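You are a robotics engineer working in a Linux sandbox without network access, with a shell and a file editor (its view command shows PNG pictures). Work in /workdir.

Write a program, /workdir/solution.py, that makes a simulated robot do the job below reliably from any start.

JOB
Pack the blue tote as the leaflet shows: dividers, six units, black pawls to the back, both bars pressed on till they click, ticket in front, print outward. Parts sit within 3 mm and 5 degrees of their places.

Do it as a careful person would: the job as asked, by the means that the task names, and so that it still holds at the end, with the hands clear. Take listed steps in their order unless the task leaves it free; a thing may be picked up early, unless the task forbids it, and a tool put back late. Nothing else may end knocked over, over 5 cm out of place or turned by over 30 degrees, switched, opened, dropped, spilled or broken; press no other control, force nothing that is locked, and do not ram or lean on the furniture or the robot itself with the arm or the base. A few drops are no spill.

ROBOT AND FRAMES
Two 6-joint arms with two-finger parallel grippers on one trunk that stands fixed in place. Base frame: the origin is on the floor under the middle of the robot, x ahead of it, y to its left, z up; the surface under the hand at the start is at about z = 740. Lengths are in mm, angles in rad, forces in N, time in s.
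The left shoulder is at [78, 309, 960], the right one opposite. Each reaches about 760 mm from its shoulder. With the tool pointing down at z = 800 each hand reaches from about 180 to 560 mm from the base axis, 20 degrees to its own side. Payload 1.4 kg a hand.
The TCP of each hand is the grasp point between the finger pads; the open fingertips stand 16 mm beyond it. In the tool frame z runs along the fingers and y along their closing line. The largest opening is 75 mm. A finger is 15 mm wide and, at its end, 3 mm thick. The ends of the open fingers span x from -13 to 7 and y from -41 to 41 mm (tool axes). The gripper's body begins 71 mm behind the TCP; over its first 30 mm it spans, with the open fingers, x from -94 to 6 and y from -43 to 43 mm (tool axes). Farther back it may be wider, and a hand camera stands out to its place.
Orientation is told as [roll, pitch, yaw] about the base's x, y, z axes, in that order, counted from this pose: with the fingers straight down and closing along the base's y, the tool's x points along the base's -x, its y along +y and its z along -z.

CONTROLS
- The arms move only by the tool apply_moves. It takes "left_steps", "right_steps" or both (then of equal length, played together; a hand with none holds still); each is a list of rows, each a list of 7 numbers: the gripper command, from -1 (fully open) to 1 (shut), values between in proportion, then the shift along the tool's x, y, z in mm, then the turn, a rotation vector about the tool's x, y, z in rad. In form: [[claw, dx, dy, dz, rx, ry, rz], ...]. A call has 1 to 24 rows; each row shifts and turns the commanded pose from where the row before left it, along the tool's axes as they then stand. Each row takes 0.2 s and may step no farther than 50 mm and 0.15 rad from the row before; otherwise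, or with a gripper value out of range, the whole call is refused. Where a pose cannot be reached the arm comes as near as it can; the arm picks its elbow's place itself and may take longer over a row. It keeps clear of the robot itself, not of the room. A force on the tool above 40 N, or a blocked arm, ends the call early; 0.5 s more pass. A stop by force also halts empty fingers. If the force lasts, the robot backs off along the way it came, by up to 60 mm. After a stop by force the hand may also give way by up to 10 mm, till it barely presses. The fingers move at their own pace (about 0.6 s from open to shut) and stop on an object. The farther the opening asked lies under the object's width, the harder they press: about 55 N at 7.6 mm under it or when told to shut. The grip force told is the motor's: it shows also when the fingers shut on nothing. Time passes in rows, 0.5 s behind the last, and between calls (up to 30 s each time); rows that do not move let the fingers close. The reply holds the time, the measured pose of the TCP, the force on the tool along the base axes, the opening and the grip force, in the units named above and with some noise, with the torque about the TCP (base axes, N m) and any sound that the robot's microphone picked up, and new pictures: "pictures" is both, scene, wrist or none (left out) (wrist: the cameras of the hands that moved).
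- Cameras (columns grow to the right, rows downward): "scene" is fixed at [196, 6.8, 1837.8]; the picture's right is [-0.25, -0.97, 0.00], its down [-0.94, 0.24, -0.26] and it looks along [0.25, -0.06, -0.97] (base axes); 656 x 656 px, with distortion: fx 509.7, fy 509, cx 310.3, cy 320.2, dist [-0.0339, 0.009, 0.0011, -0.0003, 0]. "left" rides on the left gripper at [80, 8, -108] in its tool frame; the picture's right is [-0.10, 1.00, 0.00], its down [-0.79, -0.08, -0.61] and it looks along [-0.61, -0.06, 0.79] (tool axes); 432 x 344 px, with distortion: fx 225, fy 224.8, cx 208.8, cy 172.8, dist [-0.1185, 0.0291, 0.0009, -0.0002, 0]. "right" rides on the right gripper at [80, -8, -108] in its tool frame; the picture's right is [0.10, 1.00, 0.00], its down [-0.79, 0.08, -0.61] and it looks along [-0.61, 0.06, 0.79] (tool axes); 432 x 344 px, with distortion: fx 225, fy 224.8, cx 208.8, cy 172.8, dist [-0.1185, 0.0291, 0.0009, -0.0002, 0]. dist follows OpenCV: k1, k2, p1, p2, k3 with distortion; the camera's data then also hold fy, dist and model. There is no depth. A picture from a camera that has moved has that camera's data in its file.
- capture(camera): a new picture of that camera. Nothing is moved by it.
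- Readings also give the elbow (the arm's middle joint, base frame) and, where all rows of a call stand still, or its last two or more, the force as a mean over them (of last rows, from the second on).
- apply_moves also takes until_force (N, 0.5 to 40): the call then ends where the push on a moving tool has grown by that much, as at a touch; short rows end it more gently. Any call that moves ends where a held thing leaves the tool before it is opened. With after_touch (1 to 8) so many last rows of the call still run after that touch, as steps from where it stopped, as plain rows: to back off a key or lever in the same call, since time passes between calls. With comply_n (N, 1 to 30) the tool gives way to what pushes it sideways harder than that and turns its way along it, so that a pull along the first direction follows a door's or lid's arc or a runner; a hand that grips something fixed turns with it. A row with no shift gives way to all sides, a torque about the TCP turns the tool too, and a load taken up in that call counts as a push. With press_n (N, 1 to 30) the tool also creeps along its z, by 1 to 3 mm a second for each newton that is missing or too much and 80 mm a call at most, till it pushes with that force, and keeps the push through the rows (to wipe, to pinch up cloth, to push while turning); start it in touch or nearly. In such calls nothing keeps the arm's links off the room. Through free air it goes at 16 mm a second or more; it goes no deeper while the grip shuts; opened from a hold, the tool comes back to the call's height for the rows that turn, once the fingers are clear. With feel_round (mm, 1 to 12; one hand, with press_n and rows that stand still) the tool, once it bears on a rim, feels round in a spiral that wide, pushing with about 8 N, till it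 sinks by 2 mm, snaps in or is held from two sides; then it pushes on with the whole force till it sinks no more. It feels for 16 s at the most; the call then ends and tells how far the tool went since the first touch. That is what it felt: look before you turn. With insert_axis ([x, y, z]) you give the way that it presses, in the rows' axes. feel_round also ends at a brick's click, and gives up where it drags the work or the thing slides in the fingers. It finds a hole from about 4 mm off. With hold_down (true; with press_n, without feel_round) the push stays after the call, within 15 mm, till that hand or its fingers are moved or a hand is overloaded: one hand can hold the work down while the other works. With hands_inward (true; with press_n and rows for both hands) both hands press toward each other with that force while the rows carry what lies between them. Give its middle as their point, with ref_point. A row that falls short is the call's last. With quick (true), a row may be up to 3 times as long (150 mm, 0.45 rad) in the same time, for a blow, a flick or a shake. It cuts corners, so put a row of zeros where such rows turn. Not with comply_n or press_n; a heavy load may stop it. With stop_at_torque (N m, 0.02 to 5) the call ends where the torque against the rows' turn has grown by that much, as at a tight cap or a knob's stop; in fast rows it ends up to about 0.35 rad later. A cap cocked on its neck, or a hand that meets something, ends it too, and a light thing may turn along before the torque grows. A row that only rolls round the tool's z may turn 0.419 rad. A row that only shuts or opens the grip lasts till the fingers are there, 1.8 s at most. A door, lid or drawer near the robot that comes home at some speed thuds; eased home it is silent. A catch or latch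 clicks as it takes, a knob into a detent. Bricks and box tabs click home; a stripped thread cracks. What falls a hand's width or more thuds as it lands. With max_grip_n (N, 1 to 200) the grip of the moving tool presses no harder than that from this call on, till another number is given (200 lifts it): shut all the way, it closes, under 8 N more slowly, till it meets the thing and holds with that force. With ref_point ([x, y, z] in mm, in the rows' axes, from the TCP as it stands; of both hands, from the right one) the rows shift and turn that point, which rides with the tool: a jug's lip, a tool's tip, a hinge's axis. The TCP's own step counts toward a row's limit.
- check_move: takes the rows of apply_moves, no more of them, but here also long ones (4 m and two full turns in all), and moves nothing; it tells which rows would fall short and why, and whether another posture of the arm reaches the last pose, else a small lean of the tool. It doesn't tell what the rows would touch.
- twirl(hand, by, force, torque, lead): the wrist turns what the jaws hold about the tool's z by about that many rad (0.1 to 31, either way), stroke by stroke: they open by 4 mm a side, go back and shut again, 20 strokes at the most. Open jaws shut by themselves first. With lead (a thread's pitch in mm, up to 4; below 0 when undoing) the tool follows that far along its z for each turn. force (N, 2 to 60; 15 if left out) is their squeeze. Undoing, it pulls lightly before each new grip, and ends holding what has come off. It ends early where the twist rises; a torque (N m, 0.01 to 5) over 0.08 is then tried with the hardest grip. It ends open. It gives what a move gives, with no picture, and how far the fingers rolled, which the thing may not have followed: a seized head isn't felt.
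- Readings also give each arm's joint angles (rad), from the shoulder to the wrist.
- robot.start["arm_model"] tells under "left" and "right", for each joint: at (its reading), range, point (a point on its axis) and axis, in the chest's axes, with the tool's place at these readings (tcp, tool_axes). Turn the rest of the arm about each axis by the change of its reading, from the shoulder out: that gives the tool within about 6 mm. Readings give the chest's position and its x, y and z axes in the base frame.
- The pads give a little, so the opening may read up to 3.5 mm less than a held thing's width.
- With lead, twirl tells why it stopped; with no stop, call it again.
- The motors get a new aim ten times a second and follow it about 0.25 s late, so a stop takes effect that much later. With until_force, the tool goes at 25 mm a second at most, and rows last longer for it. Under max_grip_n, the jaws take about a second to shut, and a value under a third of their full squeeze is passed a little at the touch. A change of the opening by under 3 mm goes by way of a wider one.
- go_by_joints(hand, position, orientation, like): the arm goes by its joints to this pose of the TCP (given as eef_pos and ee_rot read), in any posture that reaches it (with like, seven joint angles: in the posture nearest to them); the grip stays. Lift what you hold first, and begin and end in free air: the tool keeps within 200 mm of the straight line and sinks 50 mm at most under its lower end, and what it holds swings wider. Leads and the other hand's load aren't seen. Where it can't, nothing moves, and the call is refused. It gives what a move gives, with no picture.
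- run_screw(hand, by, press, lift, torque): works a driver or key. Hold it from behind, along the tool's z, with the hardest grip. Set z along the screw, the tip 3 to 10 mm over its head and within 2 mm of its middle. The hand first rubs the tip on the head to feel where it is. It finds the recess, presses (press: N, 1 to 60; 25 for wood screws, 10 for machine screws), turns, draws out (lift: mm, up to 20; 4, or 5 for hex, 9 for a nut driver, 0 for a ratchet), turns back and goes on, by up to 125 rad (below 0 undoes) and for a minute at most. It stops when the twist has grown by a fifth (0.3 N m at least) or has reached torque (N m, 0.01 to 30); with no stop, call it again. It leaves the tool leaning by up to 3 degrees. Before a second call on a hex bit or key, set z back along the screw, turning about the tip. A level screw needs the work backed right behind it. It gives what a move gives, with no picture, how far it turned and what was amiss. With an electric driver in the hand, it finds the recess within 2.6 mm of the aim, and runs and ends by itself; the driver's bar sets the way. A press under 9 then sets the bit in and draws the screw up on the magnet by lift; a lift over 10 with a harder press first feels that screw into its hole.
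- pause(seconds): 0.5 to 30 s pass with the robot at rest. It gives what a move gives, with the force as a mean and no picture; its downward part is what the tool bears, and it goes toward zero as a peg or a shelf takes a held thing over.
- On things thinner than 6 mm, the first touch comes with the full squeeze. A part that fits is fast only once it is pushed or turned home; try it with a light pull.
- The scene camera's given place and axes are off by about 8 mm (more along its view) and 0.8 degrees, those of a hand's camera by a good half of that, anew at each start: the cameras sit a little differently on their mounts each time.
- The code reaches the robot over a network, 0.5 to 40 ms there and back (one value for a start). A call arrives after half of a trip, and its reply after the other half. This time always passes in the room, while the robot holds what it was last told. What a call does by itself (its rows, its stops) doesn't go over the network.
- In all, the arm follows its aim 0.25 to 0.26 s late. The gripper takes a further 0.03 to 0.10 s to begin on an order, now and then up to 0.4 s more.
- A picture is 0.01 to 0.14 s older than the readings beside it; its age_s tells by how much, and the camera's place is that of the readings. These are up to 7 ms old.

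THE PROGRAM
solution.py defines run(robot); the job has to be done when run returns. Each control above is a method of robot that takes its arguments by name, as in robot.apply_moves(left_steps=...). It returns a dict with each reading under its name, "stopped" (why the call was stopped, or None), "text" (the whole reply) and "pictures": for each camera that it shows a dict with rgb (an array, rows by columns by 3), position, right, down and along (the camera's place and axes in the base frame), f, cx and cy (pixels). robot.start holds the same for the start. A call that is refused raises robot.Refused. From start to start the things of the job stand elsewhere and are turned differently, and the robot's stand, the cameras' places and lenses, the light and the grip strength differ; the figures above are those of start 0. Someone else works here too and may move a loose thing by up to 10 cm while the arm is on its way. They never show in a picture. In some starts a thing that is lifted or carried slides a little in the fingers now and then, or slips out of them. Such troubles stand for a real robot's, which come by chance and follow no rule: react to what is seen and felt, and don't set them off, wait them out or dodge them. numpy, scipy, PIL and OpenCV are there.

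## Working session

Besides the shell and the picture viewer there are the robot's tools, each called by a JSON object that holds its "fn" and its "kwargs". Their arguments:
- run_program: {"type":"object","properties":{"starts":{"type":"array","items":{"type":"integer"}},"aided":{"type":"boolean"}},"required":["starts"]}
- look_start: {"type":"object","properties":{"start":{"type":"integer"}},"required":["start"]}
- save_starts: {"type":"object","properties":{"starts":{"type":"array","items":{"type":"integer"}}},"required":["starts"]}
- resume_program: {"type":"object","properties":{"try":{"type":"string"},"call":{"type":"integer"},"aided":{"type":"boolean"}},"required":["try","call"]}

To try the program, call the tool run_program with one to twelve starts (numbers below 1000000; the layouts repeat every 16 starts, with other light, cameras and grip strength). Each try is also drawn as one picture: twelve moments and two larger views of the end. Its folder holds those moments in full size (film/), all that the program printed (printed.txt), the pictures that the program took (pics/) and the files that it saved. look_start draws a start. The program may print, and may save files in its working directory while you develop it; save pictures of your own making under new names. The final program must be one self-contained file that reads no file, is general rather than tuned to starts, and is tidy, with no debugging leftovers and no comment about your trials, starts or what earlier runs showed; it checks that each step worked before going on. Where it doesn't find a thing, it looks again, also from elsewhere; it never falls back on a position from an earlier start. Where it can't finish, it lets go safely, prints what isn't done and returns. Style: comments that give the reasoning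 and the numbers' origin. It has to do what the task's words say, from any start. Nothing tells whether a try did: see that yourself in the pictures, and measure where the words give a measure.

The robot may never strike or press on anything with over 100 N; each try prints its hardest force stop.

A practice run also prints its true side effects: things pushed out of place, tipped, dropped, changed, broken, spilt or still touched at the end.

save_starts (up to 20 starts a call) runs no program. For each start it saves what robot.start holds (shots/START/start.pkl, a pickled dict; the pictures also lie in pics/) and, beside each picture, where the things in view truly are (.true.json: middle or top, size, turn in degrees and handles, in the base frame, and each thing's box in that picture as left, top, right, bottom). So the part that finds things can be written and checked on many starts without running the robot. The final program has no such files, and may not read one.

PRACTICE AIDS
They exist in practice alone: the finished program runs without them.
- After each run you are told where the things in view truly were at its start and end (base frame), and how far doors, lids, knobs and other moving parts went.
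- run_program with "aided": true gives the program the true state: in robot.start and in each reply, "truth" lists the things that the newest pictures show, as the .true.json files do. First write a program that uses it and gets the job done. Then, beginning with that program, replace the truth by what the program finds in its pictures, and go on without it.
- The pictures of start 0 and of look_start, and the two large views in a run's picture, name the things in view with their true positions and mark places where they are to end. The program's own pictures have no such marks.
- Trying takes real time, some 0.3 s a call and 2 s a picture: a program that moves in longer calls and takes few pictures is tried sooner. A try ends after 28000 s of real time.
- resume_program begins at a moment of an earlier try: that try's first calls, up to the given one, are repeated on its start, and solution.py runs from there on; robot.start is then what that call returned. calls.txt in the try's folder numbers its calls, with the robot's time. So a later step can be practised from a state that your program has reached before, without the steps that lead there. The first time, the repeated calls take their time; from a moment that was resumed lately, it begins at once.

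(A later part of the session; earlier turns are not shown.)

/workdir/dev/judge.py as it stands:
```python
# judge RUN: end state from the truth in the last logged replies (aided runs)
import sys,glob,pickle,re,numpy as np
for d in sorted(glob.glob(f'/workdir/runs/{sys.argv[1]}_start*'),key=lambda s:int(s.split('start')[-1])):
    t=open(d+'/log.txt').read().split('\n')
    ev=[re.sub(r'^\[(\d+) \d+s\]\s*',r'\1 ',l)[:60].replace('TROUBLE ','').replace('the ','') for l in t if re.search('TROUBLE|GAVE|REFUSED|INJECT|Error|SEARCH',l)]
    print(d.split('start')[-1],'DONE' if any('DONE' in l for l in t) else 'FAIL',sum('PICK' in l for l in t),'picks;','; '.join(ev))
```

{"fn": "run_program", "kwargs": {"starts": [120,121,122,123,124,125,126,127,128,129,130,131], "aided": true}}

```text
start 120: the program ran to its end; ended at 1026 s after 601 calls; force stops 0; side effects: none; picture: runs/037_start120/film.png
truly, at the start (base frame, mm): long divider middle [490.0, -203.0, 777.0], turned 0.0 degrees; short divider middle [526.0, -140.0, 777.0], turned 3.0 degrees; short divider middle [525.0, -165.0, 777.0], turned 0.0 degrees; finished ratchet unit middle [400.0, 284.0, 767.0], turned 4.0 degrees; finished ratchet unit middle [390.0, 389.0, 767.0], turned -6.0 degrees; finished ratchet unit middle [509.0, 288.0, 767.0], turned -180.0 degrees; finished ratchet unit middle [505.0, 406.0, 767.0], turned 9.0 degrees; finished ratchet unit middle [692.0, 293.0, 767.0], turned 4.0 degrees; finished ratchet unit middle [653.0, 395.0, 767.0], turned 174.0 degrees; lot ticket middle [378.0, -148.0, 789.0], turned -90.0 degrees; yellow stacking bar middle [490.0, -241.0, 753.0], turned -90.0 degrees; yellow stacking bar middle [490.0, -281.0, 753.0], turned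 -90.0 degrees; folded blue t-shirt middle [368.0, 653.0, 769.0], turned -89.0 degrees; folded blue t-shirt middle [375.0, 656.0, 749.0], turned -91.0 degrees; jack board middle [354.0, -667.0, 755.0], turned -90.0 degrees; jack board middle [420.0, -667.0, 755.0], turned -90.0 degrees
truly, at the end (base frame, mm): long divider middle [501.0, 65.0, 769.0], turned 90.0 degrees; short divider middle [502.0, 21.0, 769.0], turned 0.0 degrees; short divider middle [502.0, 110.0, 769.0], turned 0.0 degrees; finished ratchet unit middle [449.0, 64.0, 771.0], turned -180.0 degrees; finished ratchet unit middle [449.0, -25.0, 771.0], turned 179.0 degrees; finished ratchet unit middle [554.0, -24.0, 771.0], turned -180.0 degrees; finished ratchet unit middle [554.0, 154.0, 771.0], turned -179.0 degrees; finished ratchet unit middle [450.0, 154.0, 771.0], turned -179.0 degrees; finished ratchet unit middle [554.0, 66.0, 771.0], turned -180.0 degrees; lot ticket middle [393.0, 66.0, 791.0], turned -90.0 degrees; yellow stacking bar middle [502.0, 154.0, 805.0], turned -90.0 degrees; yellow stacking bar middle [501.0, -24.0, 805.0], turned -90.0 degrees; blue tote middle [502.0, 65.0, 772.0], turned -90.0 degrees; jack board middle [354.0, -667.0, 755.0], turned -90.0 degrees; jack board middle [420.0, -667.0, 755.0], turned -90.0 degrees; jack board middle [354.0, -727.0, 755.0], turned -90.0 degrees

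start 121: the program ran to its end; ended at 1295 s after 747 calls; force stops 0; side effects: none; picture: runs/037_start121/film.png
truly, at the start (base frame, mm): long divider middle [540.0, -303.0, 777.0], turned 0.0 degrees; short divider middle [575.0, -227.0, 777.0], turned 0.0 degrees; short divider middle [570.0, -281.0, 777.0], turned 0.0 degrees; finished ratchet unit middle [446.0, 178.0, 767.0], turned -5.0 degrees; finished ratchet unit middle [434.0, 288.0, 767.0], turned -5.0 degrees; finished ratchet unit middle [559.0, 181.0, 767.0], turned 178.0 degrees; finished ratchet unit middle [562.0, 306.0, 767.0], turned 11.0 degrees; finished ratchet unit middle [704.0, 196.0, 767.0], turned 4.0 degrees; finished ratchet unit middle [814.0, 222.0, 767.0], turned 178.0 degrees; lot ticket middle [428.0, -248.0, 789.0], turned -90.0 degrees; yellow stacking bar middle [540.0, -341.0, 753.0], turned -90.0 degrees; yellow stacking bar middle [540.0, -381.0, 753.0], turned -90.0 degrees; folded blue t-shirt middle [419.0, 553.0, 769.0], turned -89.0 degrees; folded blue t-shirt middle [426.0, 556.0, 749.0], turned -91.0 degrees; jack board middle [404.0, -767.0, 755.0], turned -90.0 degrees; jack board middle [470.0, -767.0, 755.0], turned -90.0 degrees
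truly, at the end (base frame, mm): long divider middle [553.0, -36.0, 769.0], turned 90.0 degrees; short divider middle [554.0, -80.0, 769.0], turned 0.0 degrees; short divider middle [553.0, 9.0, 769.0], turned 0.0 degrees; finished ratchet unit middle [605.0, -35.0, 771.0], turned -180.0 degrees; finished ratchet unit middle [501.0, -125.0, 771.0], turned 180.0 degrees; finished ratchet unit middle [605.0, -125.0, 771.0], turned 180.0 degrees; finished ratchet unit middle [605.0, 53.0, 771.0], turned -179.0 degrees; finished ratchet unit middle [501.0, -36.0, 771.0], turned -180.0 degrees; finished ratchet unit middle [502.0, 52.0, 771.0], turned -180.0 degrees; lot ticket middle [444.0, -37.0, 791.0], turned -90.0 degrees; yellow stacking bar middle [553.0, -125.0, 805.0], turned -90.0 degrees; yellow stacking bar middle [553.0, 53.0, 805.0], turned -90.0 degrees; folded blue t-shirt middle [419.0, 553.0, 769.0], turned -89.0 degrees; folded blue t-shirt middle [426.0, 556.0, 749.0], turned -91.0 degrees; jack board middle [404.0, -767.0, 755.0], turned -90.0 degrees; jack board middle [470.0, -767.0, 755.0], turned -90.0 degrees

start 122: the program ran to its end; ended at 163 s after 68 calls; force stops 0; side effects: none; picture: runs/037_start122/film.png
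truly, at the start (base frame, mm): long divider middle [540.0, -203.0, 777.0], turned 0.0 degrees; short divider middle [575.0, -127.0, 777.0], turned 0.0 degrees; short divider middle [566.0, -181.0, 777.0], turned -1.0 degrees; finished ratchet unit middle [444.0, 272.0, 767.0], turned 3.0 degrees; finished ratchet unit middle [434.0, 374.0, 767.0], turned -7.0 degrees; finished ratchet unit middle [569.0, 277.0, 767.0], turned -177.0 degrees; finished ratchet unit middle [545.0, 407.0, 767.0], turned -1.0 degrees; finished ratchet unit middle [687.0, 287.0, 767.0], turned 0.0 degrees; finished ratchet unit middle [715.0, 391.0, 767.0], turned 171.0 degrees; lot ticket middle [428.0, -148.0, 789.0], turned -90.0 degrees; yellow stacking bar middle [540.0, -241.0, 753.0], turned -90.0 degrees; yellow stacking bar middle [540.0, -281.0, 753.0], turned -90.0 degrees; folded blue t-shirt middle [418.0, 653.0, 769.0], turned -89.0 degrees; folded blue t-shirt middle [425.0, 656.0, 749.0], turned -91.0 degrees; jack board middle [404.0, -667.0, 755.0], turned -90.0 degrees; jack board middle [470.0, -667.0, 755.0], turned -90.0 degrees
truly, at the end (base frame, mm): long divider middle [540.0, -203.0, 777.0], turned 0.0 degrees; short divider middle [575.0, -127.0, 777.0], turned 0.0 degrees; short divider middle [566.0, -181.0, 777.0], turned -1.0 degrees; finished ratchet unit middle [444.0, 272.0, 767.0], turned 3.0 degrees; finished ratchet unit middle [434.0, 374.0, 767.0], turned -7.0 degrees; finished ratchet unit middle [569.0, 277.0, 767.0], turned -177.0 degrees; finished ratchet unit middle [545.0, 407.0, 767.0], turned -1.0 degrees; finished ratchet unit middle [687.0, 287.0, 767.0], turned 0.0 degrees; finished ratchet unit middle [715.0, 391.0, 767.0],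 turned 171.0 degrees; lot ticket middle [428.0, -148.0, 789.0], turned -90.0 degrees; yellow stacking bar middle [540.0, -241.0, 753.0], turned -90.0 degrees; yellow stacking bar middle [540.0, -281.0, 753.0], turned -90.0 degrees; folded blue t-shirt middle [418.0, 653.0, 769.0], turned -89.0 degrees; folded blue t-shirt middle [425.0, 656.0, 749.0], turned -91.0 degrees; jack board middle [404.0, -667.0, 755.0], turned -90.0 degrees; jack board middle [404.0, -727.0, 755.0], turned -90.0 degrees
GAVE UP no grip takes the long divider to its place ['long divider']

start 123: the program ran to its end; ended at 1083 s after 614 calls; force stops 0; side effects: none; picture: runs/037_start123/film.png
truly, at the start (base frame, mm): long divider middle [540.0, -253.0, 777.0], turned 0.0 degrees; short divider middle [575.0, -177.0, 777.0], turned 0.0 degrees; short divider middle [570.0, -211.0, 777.0], turned -4.0 degrees; finished ratchet unit middle [425.0, 238.0, 767.0], turned -7.0 degrees; finished ratchet unit middle [442.0, 361.0, 767.0], turned -3.0 degrees; finished ratchet unit middle [552.0, 234.0, 767.0], turned 168.0 degrees; finished ratchet unit middle [573.0, 354.0, 767.0], turned 6.0 degrees; finished ratchet unit middle [687.0, 237.0, 767.0], turned 0.0 degrees; finished ratchet unit middle [701.0, 362.0, 767.0], turned 177.0 degrees; lot ticket middle [428.0, -198.0, 789.0], turned -90.0 degrees; yellow stacking bar middle [540.0, -291.0, 753.0], turned -90.0 degrees; yellow stacking bar middle [540.0, -331.0, 753.0], turned -90.0 degrees; folded blue t-shirt middle [418.0, 603.0, 769.0], turned -89.0 degrees; folded blue t-shirt middle [425.0, 606.0, 749.0], turned -91.0 degrees; jack board middle [404.0, -717.0, 755.0], turned -90.0 degrees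; jack board middle [470.0, -717.0, 755.0], turned -90.0 degrees
truly, at the end (base frame, mm): long divider middle [555.0, 16.0, 769.0], turned 90.0 degrees; short divider middle [555.0, -28.0, 769.0], turned 0.0 degrees; short divider middle [555.0, 61.0, 769.0], turned 0.0 degrees; finished ratchet unit middle [607.0, -72.0, 771.0], turned -180.0 degrees; finished ratchet unit middle [607.0, 16.0, 771.0], turned -179.0 degrees; finished ratchet unit middle [503.0, -72.0, 771.0], turned 180.0 degrees; finished ratchet unit middle [501.0, 17.0, 771.0], turned 180.0 degrees; finished ratchet unit middle [501.0, 105.0, 771.0], turned -180.0 degrees; finished ratchet unit middle [606.0, 104.0, 771.0], turned -179.0 degrees; lot ticket middle [447.0, 17.0, 791.0], turned -90.0 degrees; yellow stacking bar middle [554.0, -73.0, 805.0], turned -90.0 degrees; yellow stacking bar middle [555.0, 105.0, 805.0], turned -90.0 degrees; folded blue t-shirt middle [418.0, 603.0, 769.0], turned -89.0 degrees; folded blue t-shirt middle [425.0, 606.0, 749.0], turned -91.0 degrees; jack board middle [404.0, -717.0, 755.0], turned -90.0 degrees; jack board middle [470.0, -717.0, 755.0], turned -90.0 degrees

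start 124: the program ran to its end; ended at 959 s after 564 calls; force stops 0; side effects: none; picture: runs/037_start124/film.png
truly, at the start (base frame, mm): long divider middle [440.0, -253.0, 777.0], turned 0.0 degrees; short divider middle [467.0, -188.0, 777.0], turned -4.0 degrees; short divider middle [475.0, -215.0, 777.0], turned 0.0 degrees; finished ratchet unit middle [335.0, 234.0, 767.0], turned 15.0 degrees; finished ratchet unit middle [333.0, 351.0, 767.0], turned 3.0 degrees; finished ratchet unit middle [472.0, 226.0, 767.0], turned -173.0 degrees; finished ratchet unit middle [463.0, 363.0, 767.0], turned 5.0 degrees; finished ratchet unit middle [587.0, 237.0, 767.0], turned 0.0 degrees; finished ratchet unit middle [619.0, 344.0, 767.0], turned -178.0 degrees; lot ticket middle [328.0, -198.0, 789.0], turned -90.0 degrees; yellow stacking bar middle [440.0, -291.0, 753.0], turned -90.0 degrees; yellow stacking bar middle [440.0, -331.0, 753.0], turned -90.0 degrees; folded blue t-shirt middle [318.0, 603.0, 769.0], turned -89.0 degrees; folded blue t-shirt middle [325.0, 606.0, 749.0], turned -91.0 degrees; jack board middle [304.0, -717.0, 755.0], turned -90.0 degrees; jack board middle [370.0, -717.0, 755.0], turned -90.0 degrees
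truly, at the end (base frame, mm): long divider middle [453.0, 15.0, 769.0], turned 90.0 degrees; short divider middle [453.0, -30.0, 769.0], turned 0.0 degrees; short divider middle [453.0, 59.0, 769.0], turned 0.0 degrees; finished ratchet unit middle [400.0, 16.0, 771.0], turned 180.0 degrees; finished ratchet unit middle [399.0, -75.0, 771.0], turned -180.0 degrees; finished ratchet unit middle [504.0, -75.0, 771.0], turned -180.0 degrees; finished ratchet unit middle [504.0, 102.0, 771.0], turned -180.0 degrees; finished ratchet unit middle [399.0, 104.0, 771.0], turned -180.0 degrees; finished ratchet unit middle [505.0, 14.0, 771.0], turned 179.0 degrees; lot ticket middle [344.0, 14.0, 791.0], turned -90.0 degrees; yellow stacking bar middle [452.0, -74.0, 805.0], turned -90.0 degrees; yellow stacking bar middle [452.0, 104.0, 805.0], turned -90.0 degrees; blue tote middle [452.0, 15.0, 772.0], turned -90.0 degrees; jack board middle [304.0, -717.0, 755.0], turned -90.0 degrees; jack board middle [370.0, -717.0, 755.0], turned -90.0 degrees; jack board middle [304.0, -777.0, 755.0], turned -90.0 degrees

start 125: the program ran to its end; ended at 1040 s after 577 calls; force stops 0; side effects: none; picture: runs/037_start125/film.png
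truly, at the start (base frame, mm): long divider middle [390.0, -153.0, 777.0], turned 0.0 degrees; short divider middle [425.0, -77.0, 777.0], turned 0.0 degrees; short divider middle [411.0, -123.0, 777.0], turned 1.0 degrees; finished ratchet unit middle [306.0, 329.0, 767.0], turned 0.0 degrees; finished ratchet unit middle [283.0, 432.0, 767.0], turned -17.0 degrees; finished ratchet unit middle [427.0, 333.0, 767.0], turned 175.0 degrees; finished ratchet unit middle [415.0, 446.0, 767.0], turned 18.0 degrees; finished ratchet unit middle [548.0, 343.0, 767.0], turned 6.0 degrees; finished ratchet unit middle [550.0, 449.0, 767.0], turned 166.0 degrees; lot ticket middle [278.0, -98.0, 789.0], turned -90.0 degrees; yellow stacking bar middle [390.0, -191.0, 753.0], turned -90.0 degrees; yellow stacking bar middle [390.0, -231.0, 753.0], turned -90.0 degrees; blue tote middle [402.0, 115.0, 772.0], turned -90.0 degrees; leaflet middle [642.0, 75.0, 873.0], turned -90.0 degrees
truly, at the end (base frame, mm): long divider middle [398.0, 102.0, 769.0], turned 89.0 degrees; short divider middle [399.0, 146.0, 769.0], turned -1.0 degrees; short divider middle [397.0, 57.0, 769.0], turned -1.0 degrees; finished ratchet unit middle [451.0, 101.0, 771.0], turned 180.0 degrees; finished ratchet unit middle [344.0, 13.0, 771.0], turned 180.0 degrees; finished ratchet unit middle [448.0, 11.0, 771.0], turned -180.0 degrees; finished ratchet unit middle [452.0, 189.0, 771.0], turned 180.0 degrees; finished ratchet unit middle [345.0, 102.0, 771.0], turned 178.0 degrees; finished ratchet unit middle [346.0, 191.0, 771.0], turned 179.0 degrees; lot ticket middle [289.0, 103.0, 791.0], turned -91.0 degrees; yellow stacking bar middle [399.0, 190.0, 805.0], turned -91.0 degrees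; yellow stacking bar middle [396.0, 12.0, 805.0], turned -91.0 degrees; jack board middle [254.0, -617.0, 755.0], turned -90.0 degrees; jack board middle [320.0, -617.0, 755.0], turned -90.0 degrees; jack board middle [254.0, -677.0, 755.0], turned -90.0 degrees; jack board middle [320.0, -677.0, 755.0], turned -90.0 degrees

start 126: the program ran to its end; ended at 1080 s after 626 calls; force stops 0; side effects: none; picture: runs/037_start126/film.png
truly, at the start (base frame, mm): long divider middle [540.0, -353.0, 777.0], turned 0.0 degrees; short divider middle [564.0, -289.0, 777.0], turned -2.0 degrees; short divider middle [575.0, -315.0, 777.0], turned 0.0 degrees; finished ratchet unit middle [435.0, 132.0, 767.0], turned 13.0 degrees; finished ratchet unit middle [429.0, 247.0, 767.0], turned -20.0 degrees; finished ratchet unit middle [565.0, 135.0, 767.0], turned 167.0 degrees; finished ratchet unit middle [560.0, 257.0, 767.0], turned 5.0 degrees; finished ratchet unit middle [704.0, 145.0, 767.0], turned 4.0 degrees; finished ratchet unit middle [725.0, 254.0, 767.0], turned -170.0 degrees; lot ticket middle [428.0, -298.0, 789.0], turned -90.0 degrees; yellow stacking bar middle [540.0, -391.0, 753.0], turned -90.0 degrees; yellow stacking bar middle [540.0, -431.0, 753.0], turned -90.0 degrees; blue tote middle [552.0, -85.0, 772.0], turned -90.0 degrees; jack board middle [404.0, -817.0, 755.0], turned -90.0 degrees; folded blue t-shirt middle [419.0, 503.0, 769.0], turned -89.0 degrees
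truly, at the end (base frame, mm): long divider middle [552.0, -84.0, 769.0], turned 90.0 degrees; short divider middle [552.0, -39.0, 769.0], turned 0.0 degrees; short divider middle [552.0, -129.0, 769.0], turned 0.0 degrees; finished ratchet unit middle [500.0, -174.0, 771.0], turned 180.0 degrees; finished ratchet unit middle [604.0, -84.0, 771.0], turned -180.0 degrees; finished ratchet unit middle [604.0, -172.0, 771.0], turned -180.0 degrees; finished ratchet unit middle [605.0, 4.0, 771.0], turned -178.0 degrees; finished ratchet unit middle [500.0, 5.0, 771.0], turned -179.0 degrees; finished ratchet unit middle [500.0, -84.0, 771.0], turned -179.0 degrees; lot ticket middle [445.0, -84.0, 791.0], turned -90.0 degrees; yellow stacking bar middle [552.0, 5.0, 805.0], turned -90.0 degrees; yellow stacking bar middle [552.0, -173.0, 805.0], turned -90.0 degrees; folded blue t-shirt middle [419.0, 503.0, 769.0], turned -89.0 degrees; folded blue t-shirt middle [426.0, 506.0, 749.0], turned -91.0 degrees; jack board middle [404.0, -817.0, 755.0], turned -90.0 degrees

start 127: the program ran to its end; ended at 1239 s after 721 calls; force stops 0; side effects: none; picture: runs/037_start127/film.png
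truly, at the start (base frame, mm): long divider middle [490.0, -203.0, 777.0], turned 0.0 degrees; short divider middle [521.0, -136.0, 777.0], turned 0.0 degrees; short divider middle [526.0, -180.0, 777.0], turned 1.0 degrees; finished ratchet unit middle [378.0, 284.0, 767.0], turned -2.0 degrees; finished ratchet unit middle [384.0, 397.0, 767.0], turned 10.0 degrees; finished ratchet unit middle [502.0, 286.0, 767.0], turned -161.0 degrees; finished ratchet unit middle [506.0, 404.0, 767.0], turned -1.0 degrees; finished ratchet unit middle [620.0, 292.0, 767.0], turned 1.0 degrees; finished ratchet unit middle [629.0, 398.0, 767.0], turned -177.0 degrees; lot ticket middle [378.0, -148.0, 789.0], turned -90.0 degrees; yellow stacking bar middle [490.0, -241.0, 753.0], turned -90.0 degrees; yellow stacking bar middle [490.0, -281.0, 753.0], turned -90.0 degrees; blue tote middle [502.0, 65.0, 772.0], turned -90.0 degrees; jack board middle [354.0, -667.0, 755.0], turned -90.0 degrees; jack board middle [420.0, -667.0, 755.0], turned -90.0 degrees; jack board middle [354.0, -727.0, 755.0], turned -90.0 degrees
truly, at the end (base frame, mm): long divider middle [506.0, 68.0, 769.0], turned 90.0 degrees; short divider middle [506.0, 113.0, 769.0], turned 0.0 degrees; short divider middle [506.0, 24.0, 769.0], turned 0.0 degrees; finished ratchet unit middle [558.0, 158.0, 771.0], turned -180.0 degrees; finished ratchet unit middle [453.0, -21.0, 771.0], turned 179.0 degrees; finished ratchet unit middle [557.0, -22.0, 771.0], turned 180.0 degrees; finished ratchet unit middle [454.0, 68.0, 771.0], turned -180.0 degrees; finished ratchet unit middle [455.0, 157.0, 771.0], turned 180.0 degrees; finished ratchet unit middle [558.0, 68.0, 771.0], turned 180.0 degrees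; lot ticket middle [398.0, 69.0, 791.0], turned -90.0 degrees; yellow stacking bar middle [506.0, 157.0, 805.0], turned -90.0 degrees; yellow stacking bar middle [505.0, -21.0, 805.0], turned -90.0 degrees; blue tote middle [505.0, 68.0, 772.0], turned -90.0 degrees; jack board middle [354.0, -667.0, 755.0], turned -90.0 degrees; jack board middle [420.0, -667.0, 755.0], turned -90.0 degrees; jack board middle [354.0, -727.0, 755.0], turned -90.0 degrees

start 128: the program ran to its end; ended at 1065 s after 615 calls; force stops 0; side effects: none; picture: runs/037_start128/film.png
truly, at the start (base frame, mm): long divider middle [540.0, -353.0, 777.0], turned 0.0 degrees; short divider middle [575.0, -277.0, 777.0], turned 0.0 degrees; short divider middle [557.0, -307.0, 777.0], turned 0.0 degrees; finished ratchet unit middle [441.0, 126.0, 767.0], turned 11.0 degrees; finished ratchet unit middle [433.0, 239.0, 767.0], turned -7.0 degrees; finished ratchet unit middle [572.0, 143.0, 767.0], turned -178.0 degrees; finished ratchet unit middle [572.0, 259.0, 767.0], turned 0.0 degrees; finished ratchet unit middle [687.0, 137.0, 767.0], turned 0.0 degrees; finished ratchet unit middle [689.0, 244.0, 767.0], turned 180.0 degrees; lot ticket middle [428.0, -298.0, 789.0], turned -90.0 degrees; yellow stacking bar middle [540.0, -391.0, 753.0], turned -90.0 degrees; yellow stacking bar middle [540.0, -431.0, 753.0], turned -90.0 degrees; folded blue t-shirt middle [419.0, 503.0, 769.0], turned -89.0 degrees; folded blue t-shirt middle [426.0, 506.0, 749.0], turned -91.0 degrees; jack board middle [404.0, -817.0, 755.0], turned -90.0 degrees
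truly, at the end (base frame, mm): long divider middle [555.0, -89.0, 769.0], turned 91.0 degrees; short divider middle [555.0, -133.0, 769.0], turned 1.0 degrees; short divider middle [554.0, -44.0, 769.0], turned 1.0 degrees; finished ratchet unit middle [504.0, -178.0, 771.0], turned -179.0 degrees; finished ratchet unit middle [607.0, -88.0, 771.0], turned -180.0 degrees; finished ratchet unit middle [607.0, -177.0, 771.0], turned -180.0 degrees; finished ratchet unit middle [503.0, -90.0, 771.0], turned -178.0 degrees; finished ratchet unit middle [503.0, -2.0, 771.0], turned -178.0 degrees; finished ratchet unit middle [608.0, 1.0, 771.0], turned -178.0 degrees; lot ticket middle [447.0, -90.0, 791.0], turned -89.0 degrees; yellow stacking bar middle [554.0, 0.0, 805.0], turned -89.0 degrees; yellow stacking bar middle [556.0, -178.0, 805.0], turned -89.0 degrees; folded blue t-shirt middle [419.0, 503.0, 769.0], turned -89.0 degrees; folded blue t-shirt middle [426.0, 506.0, 749.0], turned -91.0 degrees; jack board middle [404.0, -817.0, 755.0], turned -90.0 degrees

start 129: the program ran to its end; ended at 926 s after 517 calls; force stops 0; side effects: none; picture: runs/037_start129/film.png
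truly, at the start (base frame, mm): long divider middle [440.0, -253.0, 777.0], turned 0.0 degrees; short divider middle [475.0, -177.0, 777.0], turned 0.0 degrees; short divider middle [457.0, -218.0, 777.0], turned -4.0 degrees; finished ratchet unit middle [338.0, 230.0, 767.0], turned -3.0 degrees; finished ratchet unit middle [352.0, 337.0, 767.0], turned -3.0 degrees; finished ratchet unit middle [450.0, 239.0, 767.0], turned -174.0 degrees; finished ratchet unit middle [467.0, 365.0, 767.0], turned 8.0 degrees; finished ratchet unit middle [603.0, 241.0, 767.0], turned 2.0 degrees; finished ratchet unit middle [661.0, 351.0, 767.0], turned 163.0 degrees; lot ticket middle [328.0, -198.0, 789.0], turned -90.0 degrees; yellow stacking bar middle [440.0, -291.0, 753.0], turned -90.0 degrees; yellow stacking bar middle [440.0, -331.0, 753.0], turned -90.0 degrees; blue tote middle [452.0, 15.0, 772.0], turned -90.0 degrees; leaflet middle [695.0, -30.0, 873.0], turned -91.0 degrees
truly, at the end (base frame, mm): long divider middle [452.0, 15.0, 769.0], turned 90.0 degrees; short divider middle [452.0, -29.0, 769.0], turned 0.0 degrees; short divider middle [452.0, 60.0, 769.0], turned 0.0 degrees; finished ratchet unit middle [505.0, 103.0, 771.0], turned -179.0 degrees; finished ratchet unit middle [400.0, -74.0, 771.0], turned 180.0 degrees; finished ratchet unit middle [504.0, -74.0, 771.0], turned -180.0 degrees; finished ratchet unit middle [505.0, 15.0, 771.0], turned -180.0 degrees; finished ratchet unit middle [399.0, 15.0, 771.0], turned 180.0 degrees; finished ratchet unit middle [400.0, 105.0, 771.0], turned 179.0 degrees; lot ticket middle [344.0, 15.0, 791.0], turned -90.0 degrees; yellow stacking bar middle [452.0, -74.0, 805.0], turned -90.0 degrees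; yellow stacking bar middle [452.0, 104.0, 805.0], turned -90.0 degrees; blue tote middle [452.0, 15.0, 772.0], turned -90.0 degrees; jack board middle [304.0, -717.0, 755.0], turned -90.0 degrees; jack board middle [370.0, -717.0, 755.0], turned -90.0 degrees; jack board middle [304.0, -777.0, 755.0], turned -90.0 degrees

start 130: the program ran to its end; ended at 1004 s after 577 calls; force stops 1, the hardest at 40 N; side effects: none; picture: runs/037_start130/film.png
truly, at the start (base frame, mm): long divider middle [440.0, -303.0, 777.0], turned 0.0 degrees; short divider middle [475.0, -227.0, 777.0], turned 0.0 degrees; short divider middle [475.0, -250.0, 777.0], turned -1.0 degrees; finished ratchet unit middle [341.0, 177.0, 767.0], turned -12.0 degrees; finished ratchet unit middle [354.0, 287.0, 767.0], turned -1.0 degrees; finished ratchet unit middle [470.0, 197.0, 767.0], turned -179.0 degrees; finished ratchet unit middle [472.0, 302.0, 767.0], turned -4.0 degrees; finished ratchet unit middle [604.0, 193.0, 767.0], turned -3.0 degrees; finished ratchet unit middle [605.0, 304.0, 767.0], turned 168.0 degrees; lot ticket middle [328.0, -248.0, 789.0], turned -90.0 degrees; yellow stacking bar middle [440.0, -341.0, 753.0], turned -90.0 degrees; yellow stacking bar middle [440.0, -381.0, 753.0], turned -90.0 degrees; blue tote middle [452.0, -35.0, 772.0], turned -90.0 degrees; leaflet middle [697.0, -107.0, 873.0], turned -89.0 degrees
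truly, at the end (base frame, mm): long divider middle [452.0, -35.0, 769.0], turned 90.0 degrees; short divider middle [452.0, -80.0, 769.0], turned 0.0 degrees; short divider middle [452.0, 10.0, 769.0], turned 0.0 degrees; finished ratchet unit middle [504.0, 54.0, 771.0], turned -180.0 degrees; finished ratchet unit middle [503.0, -123.0, 771.0], turned -179.0 degrees; finished ratchet unit middle [504.0, -35.0, 771.0], turned -180.0 degrees; finished ratchet unit middle [400.0, -123.0, 771.0], turned 180.0 degrees; lot ticket middle [344.0, -35.0, 791.0], turned -90.0 degrees; yellow stacking bar middle [452.0, -124.0, 805.0], turned -90.0 degrees; yellow stacking bar middle [452.0, 54.0, 805.0], turned -90.0 degrees; blue tote middle [452.0, -35.0, 772.0], turned -90.0 degrees; jack board middle [304.0, -767.0, 755.0], turned -90.0 degrees; jack board middle [370.0, -767.0, 755.0], turned -90.0 degrees; jack board middle [436.0, -767.0, 755.0], turned -90.0 degrees; jack board middle [370.0, -827.0, 755.0], turned -90.0 degrees

start 131: the program ran to its end; ended at 782 s after 342 calls; force stops 0; side effects: none; picture: runs/037_start131/film.png
truly, at the start (base frame, mm): long divider middle [540.0, -303.0, 777.0], turned 0.0 degrees; short divider middle [574.0, -240.0, 777.0], turned 2.0 degrees; short divider middle [575.0, -265.0, 777.0], turned 0.0 degrees; finished ratchet unit middle [431.0, 193.0, 767.0], turned -1.0 degrees; finished ratchet unit middle [440.0, 297.0, 767.0], turned -12.0 degrees; finished ratchet unit middle [553.0, 181.0, 767.0], turned 179.0 degrees; finished ratchet unit middle [563.0, 292.0, 767.0], turned 6.0 degrees; finished ratchet unit middle [748.0, 194.0, 767.0], turned 5.0 degrees; finished ratchet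 unit middle [712.0, 303.0, 767.0], turned -175.0 degrees; lot ticket middle [428.0, -248.0, 789.0], turned -90.0 degrees; yellow stacking bar middle [540.0, -341.0, 753.0], turned -90.0 degrees; yellow stacking bar middle [540.0, -381.0, 753.0], turned -90.0 degrees; folded blue t-shirt middle [419.0, 553.0, 769.0], turned -89.0 degrees; folded blue t-shirt middle [426.0, 556.0, 749.0], turned -91.0 degrees; jack board middle [404.0, -767.0, 755.0], turned -90.0 degrees; jack board middle [470.0, -767.0, 755.0], turned -90.0 degrees
truly, at the end (base frame, mm): long divider middle [516.0, 52.0, 769.0], turned 110.0 degrees; short divider middle [574.0, -239.0, 767.0], turned 0.0 degrees; short divider middle [501.0, 94.0, 769.0], turned 20.0 degrees; finished ratchet unit middle [420.0, 210.0, 767.0], turned 1.0 degrees; finished ratchet unit middle [440.0, 297.0, 767.0], turned -12.0 degrees; finished ratchet unit middle [515.0, 233.0, 767.0], turned -165.0 degrees; finished ratchet unit middle [562.0, 295.0, 767.0], turned 2.0 degrees; finished ratchet unit middle [748.0, 194.0, 767.0], turned 5.0 degrees; finished ratchet unit middle [712.0, 303.0, 767.0], turned -175.0 degrees; lot ticket middle [428.0, -248.0, 789.0], turned -90.0 degrees; yellow stacking bar middle [540.0, -341.0, 753.0], turned -90.0 degrees; yellow stacking bar middle [540.0, -381.0, 753.0], turned -90.0 degrees; folded blue t-shirt middle [419.0, 553.0, 769.0], turned -89.0 degrees; folded blue t-shirt middle [426.0, 556.0, 749.0], turned -91.0 degrees; jack board middle [404.0, -767.0, 755.0], turned -90.0 degrees; jack board middle [470.0, -767.0, 755.0], turned -90.0 degrees
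GAVE UP the short divider was not found ['short divider']
```

```bash
cd /workdir; python dev/judge.py 037; cut -c1-200 runs/037_start122/log.txt | head -80
```

```text
120 DONE 16 picks; 
121 DONE 20 picks; 295 unit is not where it was; 296 SEARCH unit [442.5 180.5 740. ] r[  0.   -0.  175.3]; 545 SEARCH unit [718.4 238.  740.5] r[ 0.   0.  -1.9]
122 FAIL 1 picks; 54 right arm did not get there: stopped in row 9; 56 SEARCH long divider [ 538.9 -207.3  830.3] r[ 0.3 -0.3 -0; 67 no grip takes long divider to its place; 67 no grip takes long divider to its place; 67 no grip takes long divider to its place; 67 no grip takes long divider to its place; 67 no grip takes long divider to its place; 67 no grip takes long divider to its place; 67 no grip takes long divider to its place; 67 no grip takes long divider to its place; 67 no grip takes long divider to its place; 67 GAVE UP no grip takes long divider to its place
123 DONE 16 picks; 502 bar does not go in
124 DONE 14 picks; 
125 DONE 13 picks; 96 long divider does not go in; 165 short divider does not go in; 180 short divider does not go in; 362 unit is not where it was; 363 SEARCH unit [553.2 447.6 739.9] r[ -0.    0.  -13.3]
126 DONE 17 picks; 
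127 DONE 19 picks; 225 unit is not where it was; 225 SEARCH unit [380.9 392.8 740. ] r[   0.   -0. -170.]; 329 SEARCH unit [560.5  63.7 744.1] r[-0.2  0.1 -0. ]; 575 bar does not go in; 589 bar does not go in; 608 bar does not go in
128 DONE 16 picks; 149 short divider does not go in
129 DONE 13 picks; 
130 DONE 16 picks; 402 left arm did not get there: stopped in row 1
131 FAIL 3 picks; 105 tote is not where it was; 159 short divider is not where it was; 159 SEARCH short divider [ 575.5 -240.   751.5] r[0.3 0.  2.; 179 short divider was not found; 179 SEARCH short divider [ 575.5 -240.   751.5] r[0.3 0.  2.; 199 short divider was not found; 199 SEARCH short divider [ 575.5 -240.   751.5] r[0.3 0.  2.; 219 short divider was not found; 219 SEARCH short divider [ 575.5 -240.   751.5] r[0.3 0.  2.; 239 short divider was not found; 239 SEARCH short divider [ 575.5 -240.   751.5] r[0.3 0.  2.; 259 short divider was not found; 259 SEARCH short divider [ 575.5 -240.   751.5] r[0.3 0.  2.; 279 short divider was not found; 279 SEARCH short divider [ 575.5 -240.   751.5] r[0.3 0.  2.; 299 short divider was not found; 299 SEARCH short divider [ 575.5 -240.   751.5] r[0.3 0.  2.; 319 short divider was not found; 319 SEARCH short divider [ 575.5 -240.   751.5] r[0.3 0.  2.; 339 short divider was not found; 339 GAVE UP short divider was not found
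[0 0s] see#1 True  doubt 13.9 [-7.4 -1.7  7.2] r[-0.1  0.4  0.3]
[0 0s] see#2 True  doubt 14.0 [-5.1 -0.9  1. ] r[-0.4 -0.4  0.1]
[3 9s] see#3 True tote:0.83 doubt 16.2 [-4.4 -2.3 12.8] r[ 0.1 -0.1  0.2]
[3 9s] see#4 True bar:0.93 bar:0.76 tote:0.84 doubt 10.8 [ 2.1 -0.7  1.1] r[-0.1  0.   0.5]
[6 19s] see#5 True tote:0.70 doubt 18.2 [0.1 5.8 0.2] r[ 1.1 -0.8 -0.5]
[6 19s] see#6 True  doubt 0.3 [ 0. -0.  0.] r[-0.  -0.   0.1]
[9 26s] see#7 True tote:0.76 doubt 1.7 [-0.9  4.2 -1.3] r[ 0.4 -0.   0.2]
[9 26s] see#8 True  doubt 0.2 [ 0. -0.  0.] r[-0. -0.  0.]
[13 34s] see#9 True tote:0.85 doubt 1.4 [ 1.7 -1.8  1. ] r[-0.2 -0.4 -0.1]
[13 34s] see#10 True  doubt 0.2 [0. 0. 0.] r[ 0. -0. -0.]
[16 39s] see#11 True tote:0.81 doubt 2.1 [0.9 0.3 0.3] r[-0.1 -0.   0.3]
[16 39s] see#12 True  doubt 0.2 [ 0. -0.  0.] r[-0. -0.  0.]
[19 46s] see#13 True unit:0.68 doubt 3.3 [1.  1.8 0.2] r[ 0.  -0.  -2.3]
[19 46s] see#14 True unit:0.73 doubt 3.0 [1.2 0.8 0. ] r[-0.  -0.   3.9]
[19 46s] see#15 True unit:0.72 doubt 2.9 [0.1 1.3 0. ] r[-0.   0.  -1.1]
[19 46s] see#16 True unit:0.74 doubt 3.0 [1.4 1.2 0. ] r[0.  0.  1.7]
[19 46s] see#17 True unit:0.71 doubt 2.9 [-0.9  1.5  0.1] r[-0.  0. -8.]
[19 46s] see#18 True unit:0.79 doubt 2.6 [ 0.3  1.1 -0. ] r[-0.  -0.   5.7]
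[23 63s] see#19 True tote:0.78 doubt 20.1 [-0.  -1.7 -5. ] r[-1.3  0.2  0.3]
[23 63s] see#20 True  doubt 0.3 [ 0.1 -0.   0. ] r[-0.  -0.1  0. ]
[26 69s] see#21 True tote:0.84 doubt 2.0 [-2.2  0.6 -0.9] r[-0.3  0.3 -0.2]
[26 69s] see#22 True  doubt 0.2 [0. 0. 0.] r[ 0. -0. -0.]
[29 75s] see#23 True tote:0.79 doubt 1.7 [0.2 0.9 0.8] r[ 0.1 -0.   0. ]
[29 75s] see#24 True  doubt 0.2 [ 0. -0.  0.] r[-0. -0. -0.]
[32 79s] see#25 True tote:0.78 doubt 1.3 [ 1.5 -1.2  0.8] r[-0.1 -0.2 -0.2]
[32 79s] see#26 True  doubt 0.2 [ 0. -0.  0.] r[-0. -0. -0.]
[35 83s] see#27 True rack:0.94 tote:0.88 long:0.84 bar:0.86 bar:0.89 ticket:0.62 doubt 6.1 [-1.6  1.9 -0.5] r[ 0.1  0.  -0.4]
[39 91s] see#28 True rack:0.63 tote:0.84 long:0.81 bar:1.00 ticket:0.75 doubt 3.0 [-1.3 -0.5 -0.6] r[-0.1  0.   0.1]
[42 96s] see#29 True rack:0.61 tote:0.85 long:0.72 bar:1.00 bar:0.87 ticket:0.97 doubt 2.6 [0.3 0.2 0.1] r[0.  0.1 0.1]
[42 96s] choose short divider True [ 564.9 -186.1  751.8] r[ 0.1  0.  -1. ]
[42 96s] choose short divider True [ 573.6 -131.7  751.8] r[ 0.   0.  -0.1]
[42 96s] choose short divider True [ 564.9 -186.1  751.8] r[ 0.1  0.  -1. ]
[42 96s] PICK right long divider [ 537.7 -207.8] 0 tip [-60.    0.   38.6] lean 45
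[46 118s] see#30 True long:0.83 tote:0.85 rack:1.00 doubt 3.0 [0.6 0.  0.8] r[ 0.1 -0.1  0.1]
[48 121s]   move right by [ -0.6   1.  -43.6] err [-1.1 -0.1 -2.1] r[ 0.1  0.1 -0.2] F [ 0.3 -0.1  0. ] 
[49 121s] see#31 True long:0.69 tote:0.79 rack:0.96 doubt 2.1 [1.1 0.  1.1] r[ 0.  -0.1 -0.1]
[50 124s]   move right by [  3.9   0.5 -26.1] err [-1.6 -0.4 -0.9] r[-0.   0.2 -0. ] F [-1.1 -0.2 -1.4] 
[51 125s]   aim True in 1: 1.4 -> [ 0.3  0.3 -0.  -0.   0.1  0.1]
[52 127s]   land 0 err [-0.2 -0.1  0.4] F [-0.5  0.8 -1.1] 
[54 130s]   robot: stopped in row 9 (right hand): the held thing left the tool; the commanded pose is now the measured one
[54 130s] TROUBLE the right arm did not get there: stopped in row 9 (right hand): the held thing left the tool; the commanded pose is now the measured one
[56 132s] SEARCH long divider [ 538.9 -207.3  830.3] r[ 0.3 -0.3 -0.2]
[60 139s] see#32 True tote:0.79 rack:0.97 doubt 3.3
[63 145s] see#33 True tote:0.77 rack:0.96 doubt 2.2
[67 154s] see#34 True tote:0.89 rack:0.65 doubt 3.0
[67 154s] choose long divider True [ 538.5 -204.1  744.5] r[-0.1 -2.4 -1.3]
[67 154s] FOUND [ 538.5 -204.1  744.5] r[-0.1 -2.4 -1.3]
[67 154s] TRUTH long divider [540.0, -203.0, 777.0] 0.0 0 [752.0, 802.0] tote ([552.0, 65.0], -90.0) | est [ -11.5 -263.7    4.7] r[-0.2 -2.5 -1.1]
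[67 154s] TROUBLE no grip takes the long divider to its place
[67 154s] TROUBLE no grip takes the long divider to its place
[67 154s] TROUBLE no grip takes the long divider to its place
[67 154s] TROUBLE no grip takes the long divider to its place
[67 154s] TROUBLE no grip takes the long divider to its place
[67 154s] TROUBLE no grip takes the long divider to its place
[67 154s] TROUBLE no grip takes the long divider to its place
[67 154s] TROUBLE no grip takes the long divider to its place
[67 154s] TROUBLE no grip takes the long divider to its place
[67 154s] GAVE UP no grip takes the long divider to its place
[68 163s] real 272.70174908638 cpu 43.881230378
```

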